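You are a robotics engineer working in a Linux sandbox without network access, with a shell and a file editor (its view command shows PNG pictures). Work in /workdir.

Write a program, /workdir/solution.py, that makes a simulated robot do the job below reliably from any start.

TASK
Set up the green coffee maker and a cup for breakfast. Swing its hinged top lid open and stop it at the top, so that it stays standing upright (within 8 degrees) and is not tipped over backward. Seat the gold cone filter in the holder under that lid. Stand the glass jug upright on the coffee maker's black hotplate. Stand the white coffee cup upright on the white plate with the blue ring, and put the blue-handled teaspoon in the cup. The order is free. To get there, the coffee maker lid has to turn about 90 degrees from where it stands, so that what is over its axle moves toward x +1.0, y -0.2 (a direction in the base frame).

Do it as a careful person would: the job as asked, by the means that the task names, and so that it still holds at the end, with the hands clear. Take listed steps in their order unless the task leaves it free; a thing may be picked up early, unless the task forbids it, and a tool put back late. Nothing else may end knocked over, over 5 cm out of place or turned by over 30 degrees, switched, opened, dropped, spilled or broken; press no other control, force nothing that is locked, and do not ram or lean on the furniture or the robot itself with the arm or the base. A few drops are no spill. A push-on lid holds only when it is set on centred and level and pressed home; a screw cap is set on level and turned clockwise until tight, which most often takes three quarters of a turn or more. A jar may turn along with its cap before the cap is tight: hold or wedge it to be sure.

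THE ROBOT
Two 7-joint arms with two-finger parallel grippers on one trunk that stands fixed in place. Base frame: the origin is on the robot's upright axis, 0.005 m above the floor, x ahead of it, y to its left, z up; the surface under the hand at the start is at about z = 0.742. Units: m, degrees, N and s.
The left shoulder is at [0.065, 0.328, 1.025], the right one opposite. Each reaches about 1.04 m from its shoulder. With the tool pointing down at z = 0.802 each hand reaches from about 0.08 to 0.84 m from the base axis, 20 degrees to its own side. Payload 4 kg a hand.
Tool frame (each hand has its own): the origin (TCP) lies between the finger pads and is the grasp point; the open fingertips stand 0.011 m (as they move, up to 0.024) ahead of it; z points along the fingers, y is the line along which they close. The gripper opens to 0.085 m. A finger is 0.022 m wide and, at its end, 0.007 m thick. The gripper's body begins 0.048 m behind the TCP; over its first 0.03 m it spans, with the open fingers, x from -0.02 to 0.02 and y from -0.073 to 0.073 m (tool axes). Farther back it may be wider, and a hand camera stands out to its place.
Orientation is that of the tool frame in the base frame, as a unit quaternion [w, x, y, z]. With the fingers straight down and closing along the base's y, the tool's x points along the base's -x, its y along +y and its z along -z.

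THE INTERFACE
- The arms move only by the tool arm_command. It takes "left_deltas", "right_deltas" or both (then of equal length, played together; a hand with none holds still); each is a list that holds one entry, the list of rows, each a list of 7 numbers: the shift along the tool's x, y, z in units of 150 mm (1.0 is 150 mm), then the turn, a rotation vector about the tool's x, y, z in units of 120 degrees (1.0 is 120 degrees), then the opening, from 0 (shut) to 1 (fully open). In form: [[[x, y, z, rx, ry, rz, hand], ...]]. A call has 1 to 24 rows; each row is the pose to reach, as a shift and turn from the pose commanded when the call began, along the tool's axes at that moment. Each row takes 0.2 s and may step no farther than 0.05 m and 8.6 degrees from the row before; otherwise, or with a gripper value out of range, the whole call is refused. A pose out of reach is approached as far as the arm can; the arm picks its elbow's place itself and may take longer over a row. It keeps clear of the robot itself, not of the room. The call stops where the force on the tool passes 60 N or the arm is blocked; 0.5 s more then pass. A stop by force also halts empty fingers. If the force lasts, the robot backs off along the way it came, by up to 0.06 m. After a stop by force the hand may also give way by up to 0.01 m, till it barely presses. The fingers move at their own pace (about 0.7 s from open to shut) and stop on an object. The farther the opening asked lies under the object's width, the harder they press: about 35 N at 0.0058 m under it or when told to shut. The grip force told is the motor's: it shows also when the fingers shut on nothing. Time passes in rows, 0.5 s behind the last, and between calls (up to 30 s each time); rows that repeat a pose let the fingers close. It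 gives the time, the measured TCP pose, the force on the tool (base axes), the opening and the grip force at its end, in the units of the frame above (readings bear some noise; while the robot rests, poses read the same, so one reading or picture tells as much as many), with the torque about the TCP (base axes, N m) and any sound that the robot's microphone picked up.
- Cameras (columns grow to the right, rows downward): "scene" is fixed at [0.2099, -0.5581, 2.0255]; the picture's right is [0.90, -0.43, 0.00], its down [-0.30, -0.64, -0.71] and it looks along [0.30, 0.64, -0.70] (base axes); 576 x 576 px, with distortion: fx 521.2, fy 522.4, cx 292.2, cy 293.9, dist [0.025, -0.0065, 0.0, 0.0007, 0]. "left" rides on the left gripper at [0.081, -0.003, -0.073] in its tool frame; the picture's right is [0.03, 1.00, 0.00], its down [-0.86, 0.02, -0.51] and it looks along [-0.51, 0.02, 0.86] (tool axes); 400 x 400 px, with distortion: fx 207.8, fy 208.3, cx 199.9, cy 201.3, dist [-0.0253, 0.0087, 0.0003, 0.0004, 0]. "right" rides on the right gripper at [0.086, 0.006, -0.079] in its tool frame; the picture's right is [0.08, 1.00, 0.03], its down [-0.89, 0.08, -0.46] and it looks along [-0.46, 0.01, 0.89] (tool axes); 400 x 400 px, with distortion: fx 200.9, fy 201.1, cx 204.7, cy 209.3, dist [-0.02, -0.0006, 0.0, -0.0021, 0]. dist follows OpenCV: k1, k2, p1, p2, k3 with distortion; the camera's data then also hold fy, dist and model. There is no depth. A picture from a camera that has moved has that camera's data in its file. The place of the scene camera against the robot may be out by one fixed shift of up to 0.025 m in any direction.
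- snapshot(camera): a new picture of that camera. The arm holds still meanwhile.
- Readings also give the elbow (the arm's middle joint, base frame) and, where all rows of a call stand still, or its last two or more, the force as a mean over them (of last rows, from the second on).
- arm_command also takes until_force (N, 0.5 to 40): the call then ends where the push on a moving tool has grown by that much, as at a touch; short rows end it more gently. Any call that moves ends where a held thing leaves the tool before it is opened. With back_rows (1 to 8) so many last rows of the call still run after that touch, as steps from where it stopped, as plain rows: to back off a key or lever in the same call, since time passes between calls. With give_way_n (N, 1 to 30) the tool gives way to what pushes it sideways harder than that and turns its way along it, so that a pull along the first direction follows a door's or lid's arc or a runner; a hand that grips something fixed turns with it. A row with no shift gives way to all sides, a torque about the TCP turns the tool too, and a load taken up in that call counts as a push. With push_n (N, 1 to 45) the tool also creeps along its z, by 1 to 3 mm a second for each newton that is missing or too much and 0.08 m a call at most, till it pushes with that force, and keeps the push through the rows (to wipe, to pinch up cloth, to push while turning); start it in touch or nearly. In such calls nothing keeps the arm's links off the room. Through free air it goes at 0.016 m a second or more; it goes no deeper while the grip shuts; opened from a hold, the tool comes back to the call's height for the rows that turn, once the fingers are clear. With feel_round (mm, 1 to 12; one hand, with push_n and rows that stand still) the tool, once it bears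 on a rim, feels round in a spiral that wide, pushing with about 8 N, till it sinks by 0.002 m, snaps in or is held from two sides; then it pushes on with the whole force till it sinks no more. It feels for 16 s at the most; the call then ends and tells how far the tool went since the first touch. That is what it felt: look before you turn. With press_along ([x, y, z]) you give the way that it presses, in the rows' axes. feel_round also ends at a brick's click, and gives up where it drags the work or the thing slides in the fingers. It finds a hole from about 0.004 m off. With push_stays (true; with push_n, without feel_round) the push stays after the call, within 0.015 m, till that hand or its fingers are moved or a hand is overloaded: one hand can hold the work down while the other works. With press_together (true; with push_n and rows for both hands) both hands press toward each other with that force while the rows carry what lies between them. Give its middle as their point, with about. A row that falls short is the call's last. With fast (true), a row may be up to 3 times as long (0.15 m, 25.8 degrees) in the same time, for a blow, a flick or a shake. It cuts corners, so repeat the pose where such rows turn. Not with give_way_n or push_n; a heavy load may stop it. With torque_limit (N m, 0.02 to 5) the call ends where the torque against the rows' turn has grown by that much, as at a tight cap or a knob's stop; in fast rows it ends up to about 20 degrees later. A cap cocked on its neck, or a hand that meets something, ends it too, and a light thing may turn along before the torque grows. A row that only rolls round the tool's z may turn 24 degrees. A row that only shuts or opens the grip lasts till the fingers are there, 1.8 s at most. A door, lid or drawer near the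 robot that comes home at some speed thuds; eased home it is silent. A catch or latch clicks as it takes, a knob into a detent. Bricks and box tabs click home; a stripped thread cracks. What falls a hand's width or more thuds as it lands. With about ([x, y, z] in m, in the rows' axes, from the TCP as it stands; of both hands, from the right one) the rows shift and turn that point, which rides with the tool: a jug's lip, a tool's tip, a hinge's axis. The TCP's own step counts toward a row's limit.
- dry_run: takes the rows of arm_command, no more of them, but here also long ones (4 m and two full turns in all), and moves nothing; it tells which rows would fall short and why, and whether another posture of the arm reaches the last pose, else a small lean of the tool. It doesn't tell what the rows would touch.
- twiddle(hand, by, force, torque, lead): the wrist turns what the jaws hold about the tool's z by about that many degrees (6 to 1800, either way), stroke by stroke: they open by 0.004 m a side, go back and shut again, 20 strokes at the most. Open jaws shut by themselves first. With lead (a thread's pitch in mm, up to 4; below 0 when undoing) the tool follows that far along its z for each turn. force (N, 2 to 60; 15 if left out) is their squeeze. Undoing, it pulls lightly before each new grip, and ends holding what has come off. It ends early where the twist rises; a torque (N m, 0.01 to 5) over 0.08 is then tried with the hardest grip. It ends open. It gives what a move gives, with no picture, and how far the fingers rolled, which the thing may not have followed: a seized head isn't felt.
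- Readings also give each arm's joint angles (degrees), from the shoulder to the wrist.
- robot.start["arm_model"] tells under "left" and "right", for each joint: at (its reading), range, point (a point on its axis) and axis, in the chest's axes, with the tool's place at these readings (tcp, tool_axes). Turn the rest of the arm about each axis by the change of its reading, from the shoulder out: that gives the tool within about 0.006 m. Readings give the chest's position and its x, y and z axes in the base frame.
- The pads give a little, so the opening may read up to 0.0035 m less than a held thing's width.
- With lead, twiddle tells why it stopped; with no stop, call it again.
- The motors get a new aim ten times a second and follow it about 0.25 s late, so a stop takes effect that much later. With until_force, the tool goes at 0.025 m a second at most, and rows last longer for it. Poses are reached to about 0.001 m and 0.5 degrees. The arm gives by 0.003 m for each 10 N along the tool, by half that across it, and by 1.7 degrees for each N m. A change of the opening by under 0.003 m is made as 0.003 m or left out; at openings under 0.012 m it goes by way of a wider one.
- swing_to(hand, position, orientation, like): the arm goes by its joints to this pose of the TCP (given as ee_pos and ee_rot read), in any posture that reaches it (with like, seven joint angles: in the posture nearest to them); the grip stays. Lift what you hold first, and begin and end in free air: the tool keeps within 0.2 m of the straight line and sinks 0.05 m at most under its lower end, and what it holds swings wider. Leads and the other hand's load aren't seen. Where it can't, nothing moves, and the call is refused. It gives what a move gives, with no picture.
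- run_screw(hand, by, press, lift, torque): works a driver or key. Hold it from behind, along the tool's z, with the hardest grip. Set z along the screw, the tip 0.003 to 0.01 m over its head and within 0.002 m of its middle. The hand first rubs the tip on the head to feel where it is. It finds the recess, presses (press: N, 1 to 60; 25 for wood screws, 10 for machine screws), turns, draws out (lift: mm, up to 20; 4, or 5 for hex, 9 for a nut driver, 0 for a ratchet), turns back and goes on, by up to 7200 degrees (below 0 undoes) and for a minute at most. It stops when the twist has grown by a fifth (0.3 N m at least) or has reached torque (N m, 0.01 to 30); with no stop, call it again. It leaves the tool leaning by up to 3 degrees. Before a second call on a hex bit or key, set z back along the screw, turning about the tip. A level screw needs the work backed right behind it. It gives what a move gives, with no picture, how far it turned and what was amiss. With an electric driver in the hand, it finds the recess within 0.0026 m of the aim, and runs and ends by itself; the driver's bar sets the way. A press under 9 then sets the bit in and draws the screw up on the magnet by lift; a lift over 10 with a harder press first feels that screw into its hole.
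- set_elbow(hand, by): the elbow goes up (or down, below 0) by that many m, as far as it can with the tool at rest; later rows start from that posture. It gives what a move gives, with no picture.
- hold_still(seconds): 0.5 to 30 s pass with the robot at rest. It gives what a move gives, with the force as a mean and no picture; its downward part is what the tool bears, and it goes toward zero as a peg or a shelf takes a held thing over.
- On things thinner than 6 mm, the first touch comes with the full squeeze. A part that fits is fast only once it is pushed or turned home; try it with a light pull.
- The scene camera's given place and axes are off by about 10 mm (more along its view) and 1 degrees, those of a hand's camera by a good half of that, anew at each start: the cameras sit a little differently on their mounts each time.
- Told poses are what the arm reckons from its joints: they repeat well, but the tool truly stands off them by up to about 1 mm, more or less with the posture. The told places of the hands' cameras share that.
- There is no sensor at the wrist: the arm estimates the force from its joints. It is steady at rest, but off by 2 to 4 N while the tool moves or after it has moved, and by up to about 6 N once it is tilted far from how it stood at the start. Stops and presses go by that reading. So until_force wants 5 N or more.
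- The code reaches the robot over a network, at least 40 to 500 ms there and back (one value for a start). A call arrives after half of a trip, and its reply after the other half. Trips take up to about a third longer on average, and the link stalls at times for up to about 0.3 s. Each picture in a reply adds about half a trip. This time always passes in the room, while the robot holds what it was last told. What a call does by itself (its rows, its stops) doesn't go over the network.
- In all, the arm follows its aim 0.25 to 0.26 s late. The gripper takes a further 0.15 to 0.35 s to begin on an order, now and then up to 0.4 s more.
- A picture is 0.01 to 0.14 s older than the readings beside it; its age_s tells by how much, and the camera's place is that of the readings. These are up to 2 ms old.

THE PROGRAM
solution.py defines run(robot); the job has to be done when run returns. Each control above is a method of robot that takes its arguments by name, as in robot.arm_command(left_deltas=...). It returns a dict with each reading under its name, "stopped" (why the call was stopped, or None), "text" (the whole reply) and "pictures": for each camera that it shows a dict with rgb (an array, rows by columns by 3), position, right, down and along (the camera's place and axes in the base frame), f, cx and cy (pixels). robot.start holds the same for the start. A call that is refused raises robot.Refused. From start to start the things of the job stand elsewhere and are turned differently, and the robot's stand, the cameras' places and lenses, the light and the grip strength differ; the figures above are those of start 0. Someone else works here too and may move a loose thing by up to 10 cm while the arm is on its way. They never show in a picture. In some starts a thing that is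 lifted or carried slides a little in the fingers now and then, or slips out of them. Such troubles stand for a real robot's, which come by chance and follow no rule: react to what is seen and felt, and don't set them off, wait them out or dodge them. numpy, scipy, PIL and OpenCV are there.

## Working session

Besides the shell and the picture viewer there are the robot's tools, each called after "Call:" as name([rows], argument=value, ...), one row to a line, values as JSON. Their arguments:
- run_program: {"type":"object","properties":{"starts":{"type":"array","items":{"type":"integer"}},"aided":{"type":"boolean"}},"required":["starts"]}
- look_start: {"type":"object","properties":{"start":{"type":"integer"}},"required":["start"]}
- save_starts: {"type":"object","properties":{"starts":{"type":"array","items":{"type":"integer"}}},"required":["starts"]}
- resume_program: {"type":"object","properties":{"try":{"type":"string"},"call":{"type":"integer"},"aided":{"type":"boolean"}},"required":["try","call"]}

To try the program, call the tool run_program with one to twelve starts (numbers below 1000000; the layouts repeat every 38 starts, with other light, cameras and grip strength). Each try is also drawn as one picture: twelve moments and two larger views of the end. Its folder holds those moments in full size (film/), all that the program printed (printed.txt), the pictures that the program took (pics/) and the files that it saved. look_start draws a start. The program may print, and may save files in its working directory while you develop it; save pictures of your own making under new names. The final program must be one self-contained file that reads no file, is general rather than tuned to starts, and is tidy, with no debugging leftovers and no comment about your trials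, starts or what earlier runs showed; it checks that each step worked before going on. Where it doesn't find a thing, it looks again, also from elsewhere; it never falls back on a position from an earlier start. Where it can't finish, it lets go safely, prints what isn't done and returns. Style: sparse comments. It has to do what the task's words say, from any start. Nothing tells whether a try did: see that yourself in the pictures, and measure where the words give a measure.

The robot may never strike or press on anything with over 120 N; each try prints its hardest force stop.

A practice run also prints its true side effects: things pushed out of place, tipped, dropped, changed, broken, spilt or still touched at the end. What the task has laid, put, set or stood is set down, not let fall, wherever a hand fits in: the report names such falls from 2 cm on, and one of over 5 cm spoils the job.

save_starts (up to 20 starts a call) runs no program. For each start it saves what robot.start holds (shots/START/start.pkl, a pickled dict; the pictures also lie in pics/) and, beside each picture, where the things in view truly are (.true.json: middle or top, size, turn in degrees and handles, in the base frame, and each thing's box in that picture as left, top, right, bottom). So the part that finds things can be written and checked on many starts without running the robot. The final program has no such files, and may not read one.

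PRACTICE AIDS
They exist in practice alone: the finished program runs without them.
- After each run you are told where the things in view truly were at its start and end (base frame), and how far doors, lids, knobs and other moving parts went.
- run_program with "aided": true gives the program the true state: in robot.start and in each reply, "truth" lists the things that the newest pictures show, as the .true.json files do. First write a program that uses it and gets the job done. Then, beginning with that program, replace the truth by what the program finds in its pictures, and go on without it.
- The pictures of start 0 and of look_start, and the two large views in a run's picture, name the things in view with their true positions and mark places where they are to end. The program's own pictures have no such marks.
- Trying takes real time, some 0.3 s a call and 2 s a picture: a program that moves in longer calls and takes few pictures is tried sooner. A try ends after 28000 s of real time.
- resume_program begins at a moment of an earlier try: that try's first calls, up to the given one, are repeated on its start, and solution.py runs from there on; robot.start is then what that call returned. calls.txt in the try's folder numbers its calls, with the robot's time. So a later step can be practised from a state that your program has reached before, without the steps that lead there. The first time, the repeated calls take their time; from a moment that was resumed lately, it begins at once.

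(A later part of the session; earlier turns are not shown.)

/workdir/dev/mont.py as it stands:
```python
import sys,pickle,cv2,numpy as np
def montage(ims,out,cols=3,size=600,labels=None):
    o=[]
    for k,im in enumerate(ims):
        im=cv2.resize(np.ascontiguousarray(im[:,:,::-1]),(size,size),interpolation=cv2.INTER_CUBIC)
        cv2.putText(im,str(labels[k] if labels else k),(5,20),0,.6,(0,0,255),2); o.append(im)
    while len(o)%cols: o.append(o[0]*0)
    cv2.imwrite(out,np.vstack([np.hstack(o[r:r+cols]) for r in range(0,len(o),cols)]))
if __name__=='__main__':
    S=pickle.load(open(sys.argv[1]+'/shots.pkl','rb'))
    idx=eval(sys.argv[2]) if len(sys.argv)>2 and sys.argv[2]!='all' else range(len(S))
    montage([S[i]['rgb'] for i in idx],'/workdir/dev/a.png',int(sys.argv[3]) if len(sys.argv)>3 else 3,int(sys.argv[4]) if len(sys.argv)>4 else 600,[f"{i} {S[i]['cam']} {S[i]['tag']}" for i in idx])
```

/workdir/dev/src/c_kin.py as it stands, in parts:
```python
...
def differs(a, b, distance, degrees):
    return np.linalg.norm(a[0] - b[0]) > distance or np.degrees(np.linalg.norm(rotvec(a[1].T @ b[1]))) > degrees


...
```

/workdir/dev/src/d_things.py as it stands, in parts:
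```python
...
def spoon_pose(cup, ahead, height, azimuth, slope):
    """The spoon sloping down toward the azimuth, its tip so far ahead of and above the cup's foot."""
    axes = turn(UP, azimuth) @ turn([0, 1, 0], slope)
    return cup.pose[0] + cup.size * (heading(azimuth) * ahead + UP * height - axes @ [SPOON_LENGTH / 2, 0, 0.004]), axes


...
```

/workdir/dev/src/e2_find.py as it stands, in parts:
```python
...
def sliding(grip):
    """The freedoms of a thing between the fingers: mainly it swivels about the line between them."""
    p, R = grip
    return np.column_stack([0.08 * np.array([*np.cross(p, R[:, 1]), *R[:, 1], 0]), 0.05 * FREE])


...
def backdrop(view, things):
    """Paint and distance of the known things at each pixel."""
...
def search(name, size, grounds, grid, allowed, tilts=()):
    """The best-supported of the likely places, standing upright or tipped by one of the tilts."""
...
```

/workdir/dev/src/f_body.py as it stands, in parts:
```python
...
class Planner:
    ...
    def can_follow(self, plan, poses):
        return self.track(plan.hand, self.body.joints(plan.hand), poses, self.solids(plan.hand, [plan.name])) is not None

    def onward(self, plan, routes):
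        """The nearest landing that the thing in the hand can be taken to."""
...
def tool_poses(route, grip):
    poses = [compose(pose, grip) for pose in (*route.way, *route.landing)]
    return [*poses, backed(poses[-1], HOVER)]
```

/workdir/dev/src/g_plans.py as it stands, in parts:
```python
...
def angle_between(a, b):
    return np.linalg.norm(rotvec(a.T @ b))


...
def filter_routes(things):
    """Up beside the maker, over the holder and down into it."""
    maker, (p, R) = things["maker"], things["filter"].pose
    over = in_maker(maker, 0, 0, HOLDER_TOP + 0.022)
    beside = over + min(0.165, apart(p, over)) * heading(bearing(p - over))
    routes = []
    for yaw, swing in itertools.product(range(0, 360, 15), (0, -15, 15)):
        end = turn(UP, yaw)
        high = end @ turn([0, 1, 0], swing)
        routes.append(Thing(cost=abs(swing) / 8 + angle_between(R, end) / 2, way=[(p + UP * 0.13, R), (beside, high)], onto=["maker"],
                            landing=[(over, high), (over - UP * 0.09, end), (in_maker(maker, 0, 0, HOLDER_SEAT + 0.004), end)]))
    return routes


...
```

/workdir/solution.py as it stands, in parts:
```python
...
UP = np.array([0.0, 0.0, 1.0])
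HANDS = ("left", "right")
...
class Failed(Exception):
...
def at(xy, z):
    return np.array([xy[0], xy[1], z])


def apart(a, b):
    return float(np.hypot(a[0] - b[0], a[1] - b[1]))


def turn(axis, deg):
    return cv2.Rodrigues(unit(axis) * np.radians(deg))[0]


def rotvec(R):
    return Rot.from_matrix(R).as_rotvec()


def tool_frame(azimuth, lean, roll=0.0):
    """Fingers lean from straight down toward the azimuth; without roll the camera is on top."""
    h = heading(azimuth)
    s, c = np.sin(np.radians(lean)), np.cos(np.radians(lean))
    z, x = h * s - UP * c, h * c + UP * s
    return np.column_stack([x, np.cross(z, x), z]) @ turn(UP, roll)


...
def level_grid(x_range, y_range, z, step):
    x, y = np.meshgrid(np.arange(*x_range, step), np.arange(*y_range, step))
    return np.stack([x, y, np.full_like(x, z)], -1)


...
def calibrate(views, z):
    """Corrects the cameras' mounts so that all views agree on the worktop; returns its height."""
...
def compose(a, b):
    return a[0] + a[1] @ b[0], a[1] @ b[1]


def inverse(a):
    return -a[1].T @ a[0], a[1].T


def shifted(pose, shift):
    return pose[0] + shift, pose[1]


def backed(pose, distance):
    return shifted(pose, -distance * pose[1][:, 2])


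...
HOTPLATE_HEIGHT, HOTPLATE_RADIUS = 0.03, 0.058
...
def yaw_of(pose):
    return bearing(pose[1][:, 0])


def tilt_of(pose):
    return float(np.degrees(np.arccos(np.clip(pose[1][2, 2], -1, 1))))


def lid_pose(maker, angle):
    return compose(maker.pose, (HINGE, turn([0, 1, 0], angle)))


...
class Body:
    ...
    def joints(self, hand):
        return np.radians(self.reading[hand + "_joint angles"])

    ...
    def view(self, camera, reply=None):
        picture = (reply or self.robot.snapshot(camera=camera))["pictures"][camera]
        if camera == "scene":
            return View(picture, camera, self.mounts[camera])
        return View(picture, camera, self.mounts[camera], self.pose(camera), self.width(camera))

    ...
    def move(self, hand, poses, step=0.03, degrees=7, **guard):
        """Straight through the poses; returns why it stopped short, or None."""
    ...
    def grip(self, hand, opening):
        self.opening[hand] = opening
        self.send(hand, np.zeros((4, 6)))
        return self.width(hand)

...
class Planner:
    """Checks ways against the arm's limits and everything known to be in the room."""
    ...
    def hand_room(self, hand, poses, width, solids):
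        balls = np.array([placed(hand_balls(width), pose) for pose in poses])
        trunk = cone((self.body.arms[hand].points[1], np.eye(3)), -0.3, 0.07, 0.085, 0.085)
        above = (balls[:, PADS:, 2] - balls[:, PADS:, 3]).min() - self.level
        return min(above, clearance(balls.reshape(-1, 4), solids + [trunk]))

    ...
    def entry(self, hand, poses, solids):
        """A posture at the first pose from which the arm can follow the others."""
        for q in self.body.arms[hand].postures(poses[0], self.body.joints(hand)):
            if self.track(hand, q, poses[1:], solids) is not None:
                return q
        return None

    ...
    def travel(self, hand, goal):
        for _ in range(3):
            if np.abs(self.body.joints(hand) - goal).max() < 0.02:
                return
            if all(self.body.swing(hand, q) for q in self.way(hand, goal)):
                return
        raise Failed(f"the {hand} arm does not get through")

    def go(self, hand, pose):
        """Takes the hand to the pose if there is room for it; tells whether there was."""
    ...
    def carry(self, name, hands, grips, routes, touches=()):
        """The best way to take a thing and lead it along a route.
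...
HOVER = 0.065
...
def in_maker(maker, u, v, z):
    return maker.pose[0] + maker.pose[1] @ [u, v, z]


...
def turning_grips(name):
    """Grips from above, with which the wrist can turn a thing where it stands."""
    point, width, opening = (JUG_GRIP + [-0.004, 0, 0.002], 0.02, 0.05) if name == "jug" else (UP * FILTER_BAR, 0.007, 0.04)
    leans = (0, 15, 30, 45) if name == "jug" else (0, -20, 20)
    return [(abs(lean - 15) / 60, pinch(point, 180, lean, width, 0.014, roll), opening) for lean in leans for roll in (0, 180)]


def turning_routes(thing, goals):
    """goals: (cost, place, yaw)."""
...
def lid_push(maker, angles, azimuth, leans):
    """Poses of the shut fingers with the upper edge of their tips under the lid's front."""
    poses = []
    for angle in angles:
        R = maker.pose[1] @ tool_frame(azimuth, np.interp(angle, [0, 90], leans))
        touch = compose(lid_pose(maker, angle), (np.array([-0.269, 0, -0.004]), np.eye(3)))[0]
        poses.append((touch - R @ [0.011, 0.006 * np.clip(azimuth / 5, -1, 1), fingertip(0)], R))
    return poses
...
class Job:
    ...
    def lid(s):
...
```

```bash
cd /workdir/dev && cat >> lib.py <<'E'
def standing(place, yaw=0.0, **more):
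    return Thing(pose=(np.asarray(place, float), turn(UP, yaw)), **more)
E
cat > src/h_scene.py <<'E'


# ---------------------------------------------------------------- what is known of the scene

class Scene:
    SURE, LIKELY = 0.55, 0.33
    LOOSE = ("plate", "jug", "filter", "cup", "spoon")
    TIPPED = {"jug": (34, 96), "filter": (68,), "cup": (86,)}

    def __init__(self):
        self.things, self.unsure = {}, {"maker", "lid", *self.LOOSE}
        self.level, self.lid_angle = 0.9, 0.0  # a kitchen worktop's usual height, until it is measured

    def grounds(self, views, name):
        others = {other: thing for other, thing in self.things.items() if other != name}
        return [backdrop(view, others) for view in views if view.camera.tint is not None]

    def searched(self, name, grounds, tilts=()):
        grid, allowed = level_grid((0.2, 0.95), (-0.42, 0.5), self.level, STEP), 1
        if name != "maker":
            u, v, _ = np.moveaxis((grid - self.things["maker"].pose[0]) @ self.things["maker"].pose[1], -1, 0)
            allowed = (np.abs(u + 0.04) < 0.3) & (np.abs(v + 0.06) < 0.35)
        size = self.things["plate"].size if name in ("plate", "cup", "spoon") and "plate" in self.things else 1.0
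        return search(name, size, grounds, grid, allowed, tilts)

    def homes(self, name):
        """The poses that the thing can have where it belongs."""
        maker, upright = self.things["maker"], turn(UP, yaw_of(self.things[name].pose))
        if name in ("jug", "filter"):
            return [(in_maker(maker, 0, 0, HOTPLATE_HEIGHT if name == "jug" else HOLDER_SEAT), upright)]
        if name == "cup" and "plate" in self.things:
            return [(self.things["plate"].pose[0] + UP * PLATE_FLOOR * self.things["plate"].size, upright)]
        if name == "spoon" and "cup" in self.things:
            return [spoon_pose(self.things["cup"], 0.015, 0.007, azimuth, 48) for azimuth in range(0, 360, 15)]
        return []

    def fits(self, name, grounds):
        """Fits where the thing was, where it belongs, and anywhere on the worktop."""
        known = self.things.get(name)
        if known:
            yield fit(name, known, grounds, freedoms_at(known.pose))
            homes = [fit(name, Thing(pose=pose, size=known.size), grounds, freedoms_at(pose), (6, 3)) for pose in self.homes(name)]
            yield from sorted(homes, key=lambda thing: -thing.support)[:1]
        yield self.searched(name, grounds)
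        if name in self.TIPPED:
            yield self.searched(name, grounds, self.TIPPED[name])

    def update(self, views, names):
        for name in names:
            known, best = self.things.get(name), None
            for found in self.fits(name, self.grounds(views, name)):
                if best is None or found.support > max(best.support + 0.1, 0.45):
                    best = found
                if best.support > self.SURE:
                    break
            if best.support < self.LIKELY:
                self.unsure |= {name} - {"roll", "bottle"}
                continue
            self.unsure.discard(name)
            if name != "maker" or known is None or len(views) > 5 or differs(best.pose, known.pose, 0.008, 4):
                self.things[name] = best
        if "maker" in self.things:
            self.set_lid(self.lid_angle)

    def set_lid(self, angle):
        self.lid_angle = angle
        self.things["lid"] = Thing(pose=lid_pose(self.things["maker"], angle), size=1.0)

    def update_lid(self, views):
        maker, grounds = self.things["maker"], self.grounds(views, "lid")
        fits = [fit("lid", Thing(pose=lid_pose(maker, angle), size=1.0), grounds, HINGED, (6, 3)) for angle in range(0, 101, 5)]
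        best = max(fits, key=lambda lid: lid.support)
        self.unsure.add("lid")
        if best.support > self.LIKELY:
            self.unsure.discard("lid")
            self.set_lid(float(np.degrees(rotvec(maker.pose[1].T @ best.pose[1])[1])))

    def done(self, name):
        if self.unsure & {name, GOALS[name][0]}:
            return False
        if name == "lid":
            return abs(self.lid_angle - 90) < 5
        pose, base = self.things[name].pose, self.things[GOALS[name][0]]
        if name == "spoon":
            bowl = pose[0] + 0.35 * SPOON_LENGTH * base.size * pose[1][:, 0]
            return apart(bowl, base.pose[0]) < 0.022 and bowl[2] - base.pose[0][2] < 0.04 and tilt_of(base.pose) < 8
        home = self.homes(name)[0][0]
        return apart(pose[0], home) < (0.025 if name == "cup" else 0.012) and abs(pose[0][2] - home[2]) < 0.005 and tilt_of(pose) < 6


def freedoms_at(pose):
    return LEVEL if tilt_of(pose) < 0.1 else FREE


GOALS = {"jug": ("maker", "the jug is to stand on the hotplate"), "lid": ("maker", "the lid is to stand upright"),
         "filter": ("maker", "the filter is to sit in its holder"), "cup": ("plate", "the cup is to stand on the plate"),
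         "spoon": ("cup", "the spoon is to be in the cup")}
E
cat > src/i_job.py <<'E'


# ---------------------------------------------------------------- the job

class Job:
    REST = {"left": (np.array([0.30, 0.36, 1.25]), tool_frame(-35, 55)), "right": (np.array([0.33, -0.36, 1.25]), tool_frame(40, 55))}
    # Places to look from: hand, point in the maker's frame, azimuth and lean. The last shows the raised lid.
    VANTAGES = [("left", (-0.21, 0.16, 0.26), -80, 30), ("left", (-0.22, 0.19, 0.27), -50, 70),
                ("right", (-0.1, -0.32, 0.27), 75, 30), ("right", (-0.04, -0.25, 0.27), 10, 35),
                ("right", (-0.12, -0.3, 0.27), 25, 68), ("right", (-0.08, -0.2, 0.42), 38, 100)]
    AFTER = {"filter": "lid", "spoon": "cup"}

    def __init__(self, robot):
        self.body, self.scene = Body(robot), Scene()
        self.things, self.planner = self.scene.things, Planner(self.body, self.scene)
        self.plan, self.trail, self.spots = None, [], []
        self.random = np.random.default_rng(0)

    def rest(self, hands=HANDS):
        for hand in hands:
            if differs(self.body.pose(hand), self.REST[hand], 0.02, 8) and not self.planner.go(hand, self.REST[hand]):
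                raise Failed(f"the {hand} hand has no room to rest")

    def glance(self):
        return [self.body.view(camera) for camera in CAMERAS]

    def tour(self, vantages, stray=0.0):
        """Views from the vantages, or from near them, with the hands that are free."""
        views = []
        for hand, stops in itertools.groupby(vantages, lambda vantage: vantage[0]):
            if self.plan and self.plan.hand == hand:
                continue
            for _, point, azimuth, lean in stops:
                for spread in (stray, 0.02, 0.03, 0.04, 0.05):
                    off = self.random.uniform(-spread, spread, 4)
                    if self.planner.go(hand, compose(self.things["maker"].pose, (point + off[:3], tool_frame(azimuth + 300 * off[3], lean)))):
                        views.append(self.body.view(hand))
                        break
            self.rest([hand])
        return views

    def first_look(self):
        scene = self.scene
        views = [self.body.view(camera, self.body.robot.start) for camera in CAMERAS]
        self.rest()
        for lean in (0, -15, 15):
            for hand in HANDS * (lean != 0):
                self.planner.go(hand, compose(self.REST[hand], (np.zeros(3), turn([0, 1, 0], lean))))
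            views += self.glance()
            scene.level = calibrate(views, scene.level)
            scene.update(views, ["maker"])
            if "maker" in self.things:
                break
        else:
            raise Failed("the coffee maker is not found")
        views += self.tour(self.VANTAGES[:-1])
        scene.level = calibrate(views, scene.level)
        scene.update(views, ["maker", "bottle", "roll", *scene.LOOSE])
        scene.update_lid(views)
        self.spots = [self.things[name].pose[0] for name in ("plate", "jug", "filter") if name in self.things]

    def look(self, needed):
        """Brings the scene up to date, looking from elsewhere too if a needed thing is not made out."""
        scene, views = self.scene, self.glance()
        names = [name for name in ("maker", *scene.LOOSE) if not (self.trail and name == self.plan.name)]
        scene.update(views, names)
        for stray in (0.0, 0.05):
            if scene.unsure & set(needed):
                more = self.tour(self.VANTAGES, stray) + self.glance()
                scene.update(more, names)
                if "lid" in needed:
                    scene.update_lid(more)
        return views

    def require(self, *names):
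        for name in self.scene.unsure.intersection(names):
            raise Failed(f"the {name} is not made out")

    def open_lid(self):
        body, planner, scene, maker = self.body, self.planner, self.scene, self.things["maker"]
        if scene.lid_angle > 90:
            raise Failed("it is tipped over backward")
        angles = [scene.lid_angle - 2, *np.linspace(scene.lid_angle, 89, 19)]
        for leans, azimuth, (hand, side) in itertools.product(((90, 100), (82, 108)), (15, 25, 5), (("right", 1), ("left", -1))):
            arc = lid_push(maker, angles, side * azimuth, leans)
            poses, solids = [backed(arc[0], HOVER), *arc, backed(arc[-1], HOVER)], planner.solids(hand, ["lid"])
            posture = planner.entry(hand, poses, solids) if planner.hand_room(hand, poses, 0, planner.solids(hand, ["lid", ("maker", "rim")])) > 0 else None
            if posture is not None:
                break
        else:
            raise Failed("no arm can follow it")
        body.grip(hand, 0)
        self.approach(Thing(name="lid", hand=hand, posture=posture), poses)
        if body.move(hand, arc[:1], 0.01, until_force=8) or body.move(hand, arc[1:], 0.012, until_force=20):
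            scene.unsure.add("lid")
            raise Failed("the fingers meet too much resistance")
        scene.set_lid(angles[-1])
        self.withdraw()
        scene.update_lid(self.tour(self.VANTAGES[-1:]) + [body.view("scene")])

    def approach(self, plan, poses):
        self.planner.travel(plan.hand, plan.posture)
        if not self.planner.can_follow(plan, poses):
            raise Failed("the arm has come in a posture that cannot go on")
        self.plan = plan

    def take(self, plan):
        """Reaches for the thing in stages, seeing each time that it is still there, and grips it."""
        body, scene, name, hand = self.body, self.scene, plan.name, plan.hand
        planned = {other: thing.pose for other, thing in self.things.items()}
        body.grip(hand, plan.opening)
        self.approach(plan, [compose(planned[name], plan.grip), *tool_poses(plan.route, plan.grip)])
        scene.update(self.glance(), ["maker", *scene.LOOSE])
        for gap in (0.025, 0.0, None):
            for other, pose in planned.items():
                if apart(self.things[other].pose[0], pose[0]) > 0.012:
                    raise Failed(f"the {other} has been moved")
            if name in scene.unsure or differs(self.things[name].pose, planned[name], 0.012, 8):
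                raise Failed("it is no longer as it was")
            if gap is not None:
                self.reach(hand, backed(compose(self.things[name].pose, plan.grip), gap), to_touch=name == "spoon" and gap == 0)
                scene.update([body.view(hand)], [name])
        width = body.grip(hand, 0)
        if abs(width - plan.width) > 0.003 + 0.06 * plan.width:
            body.grip(hand, plan.opening)
            raise Failed(f"the fingers close to {width:.3f} m instead of {plan.width:.3f} m")
        self.trail = [body.pose(hand)]
        plan.grip = compose(inverse(self.things[name].pose), body.pose(hand))

    def reach(self, hand, pose, to_touch):
        """With to_touch, the fingers feel for the surface under a flat thing and then rise enough to close."""
        self.body.move(hand, [backed(pose, 0.004), shifted(pose, -0.006 * UP)] if to_touch else [pose], 0.005, until_force=7)
        if differs(self.body.pose(hand), pose, 0.008 if to_touch else 0.004, 4):
            raise Failed("the fingers meet something on the way")
        if to_touch:
            self.body.move(hand, [shifted(self.body.pose(hand), 0.0025 * UP)])

    def lead(self, poses, step, **guard):
        """Takes the held thing through the poses; returns why it stopped short, or None."""
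        body, plan = self.body, self.plan
        for pose in poses:
            stopped = body.move(plan.hand, [compose(pose, plan.grip)], step, **guard)
            self.trail.append(body.pose(plan.hand))
            self.things[plan.name].pose = compose(self.trail[-1], inverse(plan.grip))
            if body.width(plan.hand) < plan.width / 2 or "left the tool" in (stopped or ""):
                self.trail = []
                del self.things[plan.name]
                self.scene.unsure.add(plan.name)
                body.grip(plan.hand, plan.opening)
                raise Failed("it has slipped out of the fingers")
            if stopped:
                return stopped
        return None

    def line_up(self, routes):
        """Looks how the thing sits in the fingers and where its goal is, till it is ready to land."""
        scene, plan = self.scene, self.plan
        for _ in range(4):
            views = self.look(plan.route.onto[:1])
            self.require(*plan.route.onto[:1])
            held = fit(plan.name, self.things[plan.name], scene.grounds(views, plan.name), sliding(plan.grip), (8, 6, 4, 3))
            if held.support > scene.LIKELY and differs(held.pose, self.things[plan.name].pose, 0.005, 3):
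                self.things[plan.name], plan.grip = held, compose(inverse(held.pose), self.body.pose(plan.hand))
            plan.route = self.planner.onward(plan, routes())
            ready = not differs(self.things[plan.name].pose, plan.route.landing[0], 0.02, 12)
            if self.lead(plan.route.landing[:1], 0.015):
                break
            if ready:
                return
        raise Failed("it cannot be lined up")

    def land(self):
        """Lowers the thing till it is felt to bear; tells whether it is then where it should be."""
        *near, end = self.plan.route.landing
        if self.lead(near[1:], 0.005, until_force=8):
            return False
        self.lead([end, shifted(end, -0.006 * UP)], 0.003, until_force=6)
        return not differs(self.things[self.plan.name].pose, end, 0.012, 8)

    def transfer(self, plan, routes):
        self.take(plan)
        if self.lead([*plan.route.way, plan.route.landing[0]], 0.02):
            raise Failed("something is in its way")
        for _ in range(3):
            self.line_up(routes)
            gate = len(self.trail)
            if self.land():
                self.things[plan.name].pose = plan.route.landing[-1]
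                self.trail = self.trail[-1:]
                return
            self.retrace(gate)
        raise Failed("it does not go into its place")

    def retrace(self, kept):
        while len(self.trail) > kept:
            self.trail.pop()
            self.body.move(self.plan.hand, self.trail[-1:], 0.01, until_force=7 if len(self.trail) == 1 else 20)

    def withdraw(self):
        """Puts back what has not been landed, lets go and backs off."""
        if self.trail:
            self.retrace(1)
            self.body.grip(self.plan.hand, self.plan.opening)
        if self.plan:
            self.body.move(self.plan.hand, [backed(self.body.pose(self.plan.hand), HOVER)], 0.015)
        self.plan, self.trail = None, []

    def put(self, name):
        """Takes the thing to its place or, if no hand can from where it is, to a handier one."""
        thing, (grips, routes) = self.things[name], WAYS[name]
        plan = self.planner.carry(name, grips(thing), routes(self.things))
        if plan:
            return self.transfer(plan, lambda: routes(self.things))
        here = at(thing.pose[0], self.scene.level)
        places = [here] + [here + (spot - here) * min(1, far / (apart(spot, here) + 1e-6)) for far in (0.05, 0.12) for spot in self.spots]
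        for place, yaw in itertools.product(places, HANDY[name]):
            goal = place, turn(UP, yaw)
            plan = self.planner.carry(name, turning_grips(name, thing), turning_routes(thing, goal))
            self.things[name] = Thing(pose=goal, size=thing.size)
            handy = plan and self.planner.carry(name, grips(thing), routes(self.things))
            self.things[name] = thing
            if handy:
                return self.transfer(plan, lambda: turning_routes(thing, goal))
        raise Failed("no hand can take it from where it is")

    def attempt(self, name):
        try:
            self.require(name, GOALS[name][0])
            self.open_lid() if name == "lid" else self.put(name)
        except (Failed, self.body.robot.Refused) as trouble:
            print(f"{name}: {trouble}")
        self.withdraw()
        self.rest()
        self.look(["maker", "lid", *self.scene.LOOSE])

    def work(self):
        self.first_look()
        for _, name, _ in itertools.product(range(3), GOALS, range(3)):
            if not self.scene.done(name) and (name not in self.AFTER or self.scene.done(self.AFTER[name])):
                self.attempt(name)


HANDY = {"jug": (115, 145), "filter": (120, 60), "cup": (0, 120), "spoon": (20, 90)}


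def run(robot):
    job = Job(robot)
    for stage in (job.work, job.withdraw, job.rest):
        try:
            stage()
        except (Failed, robot.Refused) as trouble:
            print(f"Cannot go on: {trouble}")
    missing = [words for name, (_, words) in GOALS.items() if not job.scene.done(name)]
    print("Not done: " + "; ".join(missing) if missing else "All done.")
E
cat > tail.py <<'E'


# ---- development logging
import pickle, builtins, time, traceback
_LOG = open('log.txt', 'w'); _SHOTS = []; _TRUTH = {}; _J = []
_NM = {'jug': 'coffee jug', 'filter': 'coffee filter', 'cup': 'coffee cup', 'spoon': 'teaspoon', 'plate': 'side plate'}
def _log(*a): builtins.print('%6.1f' % (_J[0].body.reading['time'] if _J else 0), *a, file=_LOG, flush=True)
def print(*a): _log('!!', *a); builtins.print('%.0f' % _J[0].body.reading['time'], *a)
def _wrap(cls, name, after):
    old = getattr(cls, name)
    def new(s, *a, **k):
        T = time.process_time(); r = old(s, *a, **k); after(s, r, time.process_time() - T, *a, **k); return r
    setattr(cls, name, new)
_view = Body.view
def _newview(s, camera, reply=None):
    reply = reply or s.robot.snapshot(camera=camera); v = _view(s, camera, reply)
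    for t in reply.get('truth') or []:
        o = _TRUTH.get(t['name']); j = _J[0]
        if o and t['name'] in _NM.values() and (np.linalg.norm(np.subtract(o['centre'], t['centre'])) > .003 or abs(o['tilt'] - t['tilt']) > 1): _log('   TRUE', t['name'], t['centre'], t['yaw'], t['tilt'], t['foot_top_z'][0])
        _TRUTH[t['name']] = t
    v.number = len(_SHOTS)
    _SHOTS.append(dict(vars(v), rgb=v.rgb.astype(np.uint8), cam=camera, truth=dict(_TRUTH), tag='%.0f' % s.reading['time'], hands={h: (s.pose(h), s.width(h)) for h in HANDS}))
    return v
Body.view = _newview
def _err(n, t):
    if n == 'maker' and 'coffee maker hotplate' in _TRUTH: return '%.0f' % (1000 * np.linalg.norm(t.pose[0] + UP * .03 - _TRUTH['coffee maker hotplate']['top']))
    if _NM.get(n) not in _TRUTH: return ''
    c = {'jug': (.0245, 0, .07), 'filter': (0, 0, .054), 'cup': (.0145, 0, .0285), 'spoon': (0, 0, .004), 'plate': (0, 0, .011)}[n]
    return '%.0f' % (1000 * np.linalg.norm(t.pose[0] + t.size * t.pose[1] @ c - _TRUTH[_NM[n]]['centre']))
def _upd(s, r, T, views, names):
    _SHOTS[views[-1].number]['things'] = {k: Thing(**vars(t)) for k, t in s.things.items()}; _SHOTS[views[-1].number]['level'] = s.level
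    _log('see', '%d-%d' % (views[0].number, views[-1].number), ' '.join('%s%s %.2f e%s%s' % (n[:3], '?' * (n in s.unsure), s.last[n].support, _err(n, s.things[n]), ' t%.0f' % tilt_of(s.things[n].pose) if tilt_of(s.things[n].pose) > .1 else '') if n in s.things else n + ' NONE %.2f' % s.last[n].support for n in names), '%.1fs' % T)
_wrap(Scene, 'update', _upd)
_wrap(Scene, 'update_lid', lambda s, r, T, v: _log('lid', round(s.lid_angle, 1), 'sup %.2f' % s.last['lid'].support, 'true', _TRUTH.get('coffee maker lid', {}).get('now'), '%.1fs' % T))
_wrap(Planner, 'carry', lambda s, r, T, n, *a: _log('plan', n, r and (r.hand, round(r.route.cost, 1), np.degrees(r.posture).round().tolist()), '%.1fs' % T))
def _snd(b): return [v for k, v in b.reading.items() if ('sound' in k or 'heard' in k) and v] or ''
_wrap(Body, 'move', lambda b, r, T, h, poses, *a, **k: _log(' move', h[0], np.round(b.pose(h)[0], 4).tolist(), 'off %.1f' % (1000 * np.linalg.norm(b.pose(h)[0] - poses[-1][0])), 'F', b.reading[h + '_ft_force'], 'w', b.width(h), k.get('until_force', ''), (r or '')[:90].split('):')[-1][:40], _snd(b)))
_wrap(Body, 'grip', lambda b, r, T, h, o: _log(' grip', h[0], o, r, _snd(b)))
_wrap(Body, 'swing', lambda b, r, T, h, g: (not r or np.abs(b.joints(h) - g).max() > .3) and _log(' swing', h[0], r, np.degrees(b.joints(h) - g).round(), b.reading['stopped']))
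_wrap(Job, '__init__', lambda s, *a: _J.append(s))
_fit = fit
def fit(name, thing, grounds, freedoms, reaches=(4, 3, 2)):
    r = _fit(name, thing, grounds, freedoms, reaches)
    if reaches[0] == 8: _log('held', name, 'sup %.2f' % r.support, 'mm %.1f deg %.1f' % (1000 * np.linalg.norm(r.pose[0] - thing.pose[0]), np.degrees(angle_between(r.pose[1], thing.pose[1]))), 'e', _err(name, thing), '>', _err(name, r))
    return r
_run = run
def run(robot):
    try: _run(robot)
    finally: pickle.dump(_SHOTS, open('shots.pkl', 'wb'))
E
python - <<'E'
p='/workdir/dev/src/h_scene.py'; s=open(p).read()
s=s.replace('''            if best.support < self.LIKELY:
''','''            vars(self).setdefault("last", {})[name] = best  # DEV
            if best.support < self.LIKELY:
''').replace('''        self.unsure.add("lid")
''','''        self.last["lid"] = best  # DEV
        self.unsure.add("lid")
''')
open(p,'w').write(s)
E
cat > build.sh <<'E'
#!/bin/bash
cd /workdir/dev
if [ "$1" = final ]; then cat src/*.py | grep -v '# DEV' > ../solution.py; else cat src/*.py tail.py $1 > ../solution.py; fi
python -m py_compile ../solution.py && wc -l ../solution.py; rm -rf ../__pycache__
E
chmod +x build.sh; ./build.sh; df -h /workdir | tail -1; du -sh /workdir/runs
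```

```text
1521 ../solution.py
/dev/vda        252G  2.4G   79G   3% /
841M	/workdir/runs
```

```bash
cd /workdir/dev && python - <<'E'
p='src/g_plans.py'; s=open(p).read()
s=s.replace("HOLDER_SEAT + 0.004","HOLDER_SEAT"); open(p,'w').write(s)
p='src/i_job.py'; s=open(p).read()
s=s.replace('''                del self.things[plan.name]
                self.scene.unsure.add(plan.name)
''','''                self.scene.drop(plan.name)
'''); open(p,'w').write(s)
p='src/h_scene.py'; s=open(p).read()
s=s.replace('''    def set_lid(self''','''    def drop(self, name):
        thing = self.things[name]
        thing.pose = at(thing.pose[0], self.level), turn(UP, yaw_of(thing.pose))
        self.unsure.add(name)

    def set_lid(self'''); open(p,'w').write(s)
E
./build.sh
```

```text
1525 ../solution.py
```

Call:
run_program(starts=[5,10], aided=true)

```text
start 5: the program ran to its end; ended at 334 s after 187 calls; force stops 0; side effects: none; picture: runs/012_start5/film.png
truly, at the start (base frame, m): coffee maker lid middle [0.701, 0.181, 1.205], turned to -0.0 degrees (shut 0.0, open 100.0); coffee filter middle [0.447, -0.069, 0.946], turned -62.0 degrees; coffee jug middle [0.434, 0.284, 0.962], turned 12.0 degrees; coffee maker hotplate top [0.652, 0.18, 0.922], turned -90.0 degrees; coffee cup middle [0.711, 0.022, 0.918], turned -7.0 degrees; side plate middle [0.45, 0.092, 0.902], turned -73.0 degrees; teaspoon middle [0.612, -0.029, 0.896], turned 111.0 degrees; coffee cup1 top [0.698, 0.024, 0.896], turned -7.0 degrees; hob plus key middle [0.376, 0.48, 0.864], slid to -0.0 (shut 0.0, open 0.002); hob minus key middle [0.372, 0.53, 0.864], slid to -0.0 (shut 0.0, open 0.002); coffee maker switch middle [0.572, 0.128, 0.908], turned to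 -10.0 degrees (shut -10.0, open 10.0); small front ring key middle [0.366, 0.619, 0.864], slid to -0.0 (shut 0.0, open 0.002); coffee maker middle [0.701, 0.18, 1.045], turned -90.0 degrees; oven temperature dial middle [0.306, 0.511, 0.76], turned to 0.0 degrees (shut 0.0, open 300.0); large back ring key middle [0.361, 0.681, 0.864], slid to -0.0 (shut 0.0, open 0.002)
truly, at the end (base frame, m): coffee maker lid middle [0.833, 0.181, 1.336], turned to 89.6 degrees (shut 0.0, open 100.0); coffee filter middle [0.651, 0.184, 1.138], turned -30.0 degrees; coffee jug middle [0.636, 0.201, 0.992], turned 135.0 degrees; coffee maker hotplate top [0.652, 0.18, 0.922], turned -90.0 degrees; coffee cup middle [0.464, 0.09, 0.926], turned -8.0 degrees; side plate middle [0.45, 0.092, 0.902], turned -73.0 degrees; teaspoon middle [0.474, 0.079, 0.953], turned 151.0 degrees; coffee cup1 top [0.451, 0.092, 0.904], turned -8.0 degrees; hob plus key middle [0.376, 0.48, 0.864], slid to -0.0 (shut 0.0, open 0.002); hob minus key middle [0.372, 0.53, 0.864], slid to -0.0 (shut 0.0, open 0.002)
truly, parts that move: coffee maker lid turns from 0 (shut) to 100 (open) degrees: -0 at the start, -0 to 89.6 on the way, 89.6 at the end; hob plus key slides from 0 (shut) to 2 (open) mm: -0 at the start, -0 to -0 on the way, -0 at the end; hob minus key slides from 0 (shut) to 2 (open) mm: -0 at the start, -0 to -0 on the way, -0 at the end; coffee maker switch turns from -10 (shut) to 10 (open) degrees: -10 at the start, -10 to -10 on the way, -10 at the end; small front ring key slides from 0 (shut) to 2 (open) mm: -0 at the start, -0 to -0 on the way, -0 at the end; oven temperature dial turns from 0 (shut) to 300 (open) degrees: 0 at the start, 0 to 0 on the way, 0 at the end; large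 back ring key slides from 0 (shut) to 2 (open) mm: -0 at the start, -0 to -0 on the way, -0 at the end; tap spout turns from -20 (shut) to 75 (open) degrees: 0 at the start, 0 to 0 on the way, 0 at the end
332 All done.

start 10: the program ran to its end; ended at 432 s after 246 calls; force stops 0; side effects: none; picture: runs/012_start10/film.png
truly, at the start (base frame, m): coffee maker lid middle [0.653, 0.064, 1.213], turned to -0.0 degrees (shut 0.0, open 100.0); coffee filter middle [0.395, -0.165, 0.954], turned -108.0 degrees; coffee jug middle [0.425, 0.21, 0.97], turned 11.0 degrees; coffee maker hotplate top [0.604, 0.069, 0.93], turned -96.0 degrees; coffee cup middle [0.635, -0.125, 0.927], turned 178.0 degrees; side plate middle [0.413, 0.007, 0.91], turned -90.0 degrees; teaspoon middle [0.635, -0.211, 0.904], turned -159.0 degrees; coffee cup1 top [0.649, -0.125, 0.904], turned 178.0 degrees; hob plus key middle [0.363, 0.398, 0.872], slid to -0.0 (shut 0.0, open 0.002); hob minus key middle [0.365, 0.448, 0.872], slid to -0.0 (shut 0.0, open 0.002); small front ring key middle [0.368, 0.537, 0.872], slid to -0.0 (shut 0.0, open 0.002); large back ring key middle [0.37, 0.599, 0.872], slid to -0.0 (shut 0.0, open 0.002); oven temperature dial middle [0.297, 0.436, 0.768], turned to 0.0 degrees (shut 0.0, open 300.0); coffee maker switch middle [0.519, 0.025, 0.916], turned to -10.0 degrees (shut -10.0, open 10.0); tap spout middle [0.701, -0.543, 0.993], turned to 0.0 degrees (shut -20.0, open 75.0); small back ring key middle [0.372, 0.66, 0.872], slid to -0.0 (shut 0.0, open 0.002)
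truly, at the end (base frame, m): coffee maker lid middle [0.653, 0.064, 1.213], turned to -0.0 degrees (shut 0.0, open 100.0); coffee filter middle [0.395, -0.165, 0.954], turned -108.0 degrees; coffee jug middle [0.594, 0.09, 1.0], turned 115.0 degrees; coffee maker hotplate top [0.604, 0.069, 0.93], turned -96.0 degrees; coffee cup middle [0.399, 0.008, 0.935], turned 176.0 degrees; side plate middle [0.413, 0.007, 0.91], turned -90.0 degrees; teaspoon middle [0.44, 0.013, 0.963], turned -166.0 degrees; coffee cup1 top [0.412, 0.007, 0.912], turned 176.0 degrees; hob plus key middle [0.363, 0.398, 0.872], slid to -0.0 (shut 0.0, open 0.002); hob minus key middle [0.365, 0.448, 0.872], slid to -0.0 (shut 0.0, open 0.002); small front ring key middle [0.368, 0.537, 0.872], slid to -0.0 (shut 0.0, open 0.002)
truly, parts that move: coffee maker lid turns from 0 (shut) to 100 (open) degrees: -0 at the start, -0 to -0 on the way, -0 at the end; hob plus key slides from 0 (shut) to 2 (open) mm: -0 at the start, -0 to -0 on the way, -0 at the end; hob minus key slides from 0 (shut) to 2 (open) mm: -0 at the start, -0 to -0 on the way, -0 at the end; small front ring key slides from 0 (shut) to 2 (open) mm: -0 at the start, -0 to -0 on the way, -0 at the end; large back ring key slides from 0 (shut) to 2 (open) mm: -0 at the start, -0 to -0 on the way, -0 at the end; oven temperature dial turns from 0 (shut) to 300 (open) degrees: 0 at the start, 0 to 0 on the way, 0 at the end; coffee maker switch turns from -10 (shut) to 10 (open) degrees: -10 at the start, -10 to -10 on the way, -10 at the end; tap spout turns from -20 (shut) to 75 (open) degrees: 0 at the start, 0 to 0 on the way, 0 at the end
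137 lid: the arm has come in a posture that cannot go on
162 lid: the arm has come in a posture that cannot go on
187 lid: the arm has come in a posture that cannot go on
293 lid: the arm has come in a posture that cannot go on
318 lid: the arm has come in a posture that cannot go on
344 lid: the arm has come in a posture that cannot go on
369 lid: the arm has come in a posture that cannot go on
394 lid: the arm has come in a posture that cannot go on
420 lid: the arm has come in a posture that cannot go on
431 Not done: the lid is to stand upright; the filter is to sit in its holder
```

```bash
cd /workdir/runs && grep -v -E " move| grip" 012_start5/log.txt | cut -c1-160; sed -n '/lid: the arm/{p;q};/swing/p' 012_start10/log.txt; grep -n swing 012_start10/calls.txt | sed -n 20,40p | cut -c1-200; head -5 012_start10/calls.txt
```

```text
  11.9 see 0-5 mak 0.52 e5 0.3s
  50.0 see 0-10 mak 0.66 e5 bot 0.91 e rol 0.79 e pla 0.72 e1 jug 0.82 e1 fil 0.66 e1 cup 0.71 e1 spo 0.87 e1 1.9s
  50.0 lid 0.7 sup 0.55 true -0.0 1.1s
  50.0 plan jug None 0.0s
  50.0 plan jug ('left', 0.6, [135.0, -37.0, 91.0, 81.0, 37.0, 96.0, 129.0]) 0.0s
  50.0 plan jug ('left', np.float64(0.5), [-76.0, 27.0, -16.0, 115.0, -44.0, 90.0, 146.0]) 0.0s
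  69.1 see 11-13 mak 0.61 e5 pla 0.87 e1 jug 0.94 e1 fil 0.76 e1 cup 0.60 e1 spo 0.72 e1 0.4s
  72.8 see 14-14 jug 0.96 e0 0.0s
  74.9 see 15-15 jug 0.93 e1 0.0s
  83.9    TRUE coffee jug [0.398, 0.302, 0.973] 115.0 0 0.903
  83.9 see 16-18 mak 0.63 e5 pla 0.73 e1 fil 0.72 e1 cup 0.59 e1 spo 0.71 e1 0.2s
  83.9 held jug sup 0.93 mm 0.5 deg 0.5 e 1 > 2
  97.5    TRUE coffee jug [0.399, 0.302, 0.962] 115.0 0 0.892
  97.5 see 19-21 mak 0.67 e5 pla 0.73 e1 jug 0.81 e1 fil 0.71 e0 cup 0.59 e1 spo 0.83 e1 0.3s
  97.5 plan jug ('left', np.float64(0.5), [-76.0, 26.0, -15.0, 116.0, -44.0, 90.0, 146.0]) 0.0s
 110.6 see 22-24 mak 0.57 e5 pla 0.71 e2 jug 0.85 e1 fil 0.70 e1 cup 0.53 e1 spo 0.74 e1 0.9s
 115.3 see 25-25 jug 0.88 e1 0.0s
 117.4 see 26-26 jug 0.85 e1 0.0s
 125.0    TRUE coffee jug [0.504, 0.262, 0.999] 136.0 0 0.929
 125.0 see 27-29 mak 0.66 e5 pla 0.81 e2 fil 0.64 e2 cup 0.55 e1 spo 0.75 e1 0.3s
 125.0 held jug sup 0.74 mm 0.7 deg 0.5 e 2 > 2
 143.8    TRUE coffee jug [0.636, 0.201, 0.992] 135.0 0 0.922
 143.8 see 30-32 mak 0.61 e5 pla 0.74 e1 jug 0.58 e4 fil 0.66 e1 cup 0.59 e1 spo 0.78 e1 0.3s
 195.1 lid 90.0 sup 0.74 true 89.6 0.3s
 195.1 see 35-37 mak 0.59 e5 pla 0.74 e1 jug 0.60 e4 fil 0.66 e1 cup 0.58 e1 spo 0.80 e1 0.3s
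 195.1 plan filter ('left', np.float64(0.3), [23.0, 7.0, -10.0, 117.0, -50.0, 26.0, 70.0]) 0.1s
 205.1 see 38-40 mak 0.59 e5 pla 0.80 e1 jug 0.64 e5 fil 0.76 e2 cup 0.62 e1 spo 0.87 e1 0.3s
 208.8 see 41-41 fil 0.84 e2 0.0s
 211.2 see 42-42 fil 0.88 e2 0.0s
 221.7    TRUE coffee filter [0.654, 0.183, 1.27] -30.0 3 1.213
 221.7 see 43-45 mak 0.52 e5 pla 0.74 e1 jug 0.65 e4 cup 0.58 e1 spo 0.77 e1 0.5s
 221.7 held filter sup 0.74 mm 5.1 deg 2.8 e 4 > 3
 241.2    TRUE coffee filter [0.651, 0.184, 1.138] -30.0 0 1.084
 241.2 see 46-48 mak 0.61 e5 pla 0.75 e1 jug 0.64 e4 fil 0.55 e8 cup 0.61 e1 spo 0.79 e1 0.3s
 241.2 plan cup ('left', 0.0, [24.0, 38.0, -12.0, 69.0, 22.0, 53.0, -34.0]) 0.1s
 252.7 see 49-51 mak 0.51 e5 pla 0.70 e1 jug 0.67 e4 fil 0.78 e8 cup 0.79 e2 spo 0.75 e2 0.5s
 256.6 see 52-52 cup 0.85 e2 0.0s
 258.7 see 53-53 cup 0.75 e2 0.0s
 266.8    TRUE coffee cup [0.464, 0.091, 0.953] -8.0 0 0.928
 266.8 see 54-56 mak 0.57 e5 pla 0.85 e2 jug 0.61 e4 fil 0.73 e8 spo 0.89 e1 0.3s
 266.8 held cup sup 0.54 mm 1.3 deg 1.9 e 2 > 2
 282.1    TRUE coffee cup [0.464, 0.09, 0.926] -8.0 0 0.9
 282.1 see 57-59 mak 0.61 e5 pla 0.73 e1 jug 0.61 e4 fil 0.55 e8 cup 0.48 e1 spo 0.79 e1 1.4s
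 282.1 plan spoon ('right', 0.3, [-2.0, 56.0, -50.0, 46.0, 20.0, 87.0, 80.0]) 0.1s
 295.7 see 60-62 mak 0.61 e5 pla 0.78 e1 jug 0.52 e4 fil 0.55 e8 cup 0.50 e2 spo 0.91 e1 1.8s
 300.9 see 63-63 spo 0.89 e1 0.0s
 304.3 see 64-64 spo 0.88 e1 0.0s
 312.1    TRUE teaspoon [0.474, 0.078, 1.027] 150.0 65 0.968
 312.1 see 65-67 mak 0.50 e5 pla 0.83 e1 jug 0.49 e4 fil 0.56 e8 cup 0.61 e3 1.0s
 312.1 held spoon sup 0.54 mm 0.1 deg 0.2 e 1 > 1
 332.4    TRUE teaspoon [0.474, 0.079, 0.953] 151.0 55 0.899
 332.4 see 68-70 mak 0.61 e5 pla 0.71 e1 jug 0.57 e4 fil 0.55 e8 cup 0.46 e3 spo 0.57 e3 t54 1.5s
 332.4 !! All done.
  44.2  swing r True [-13.   6.   7.   0. -15.  -6.  17.] None
 137.4 !! lid: the arm has come in a posture that cannot go on
53:53 91.7 s swing_to
76:76 120.7 s swing_to
77:77 122.9 s swing_to
82:82 128.8 s swing_to
83:83 131.1 s swing_to
84:84 134.2 s swing_to
85:85 137.4 s swing_to
86:86 140.3 s swing_to
87:87 143.2 s swing_to
88:88 145.9 s swing_to
89:89 148.7 s swing_to
94:94 154.0 s swing_to
95:95 156.9 s swing_to
96:96 159.6 s swing_to
97:97 162.2 s swing_to
98:98 165.6 s swing_to
99:99 168.8 s swing_to
100:100 171.2 s swing_to
101:101 173.8 s swing_to
106:106 179.0 s swing_to
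107:107 181.9 s swing_to
1 2.9 s swing_to
2 5.8 s swing_to
3 8.7 s swing_to
4 11.5 s swing_to
5 11.6 s snapshot
```

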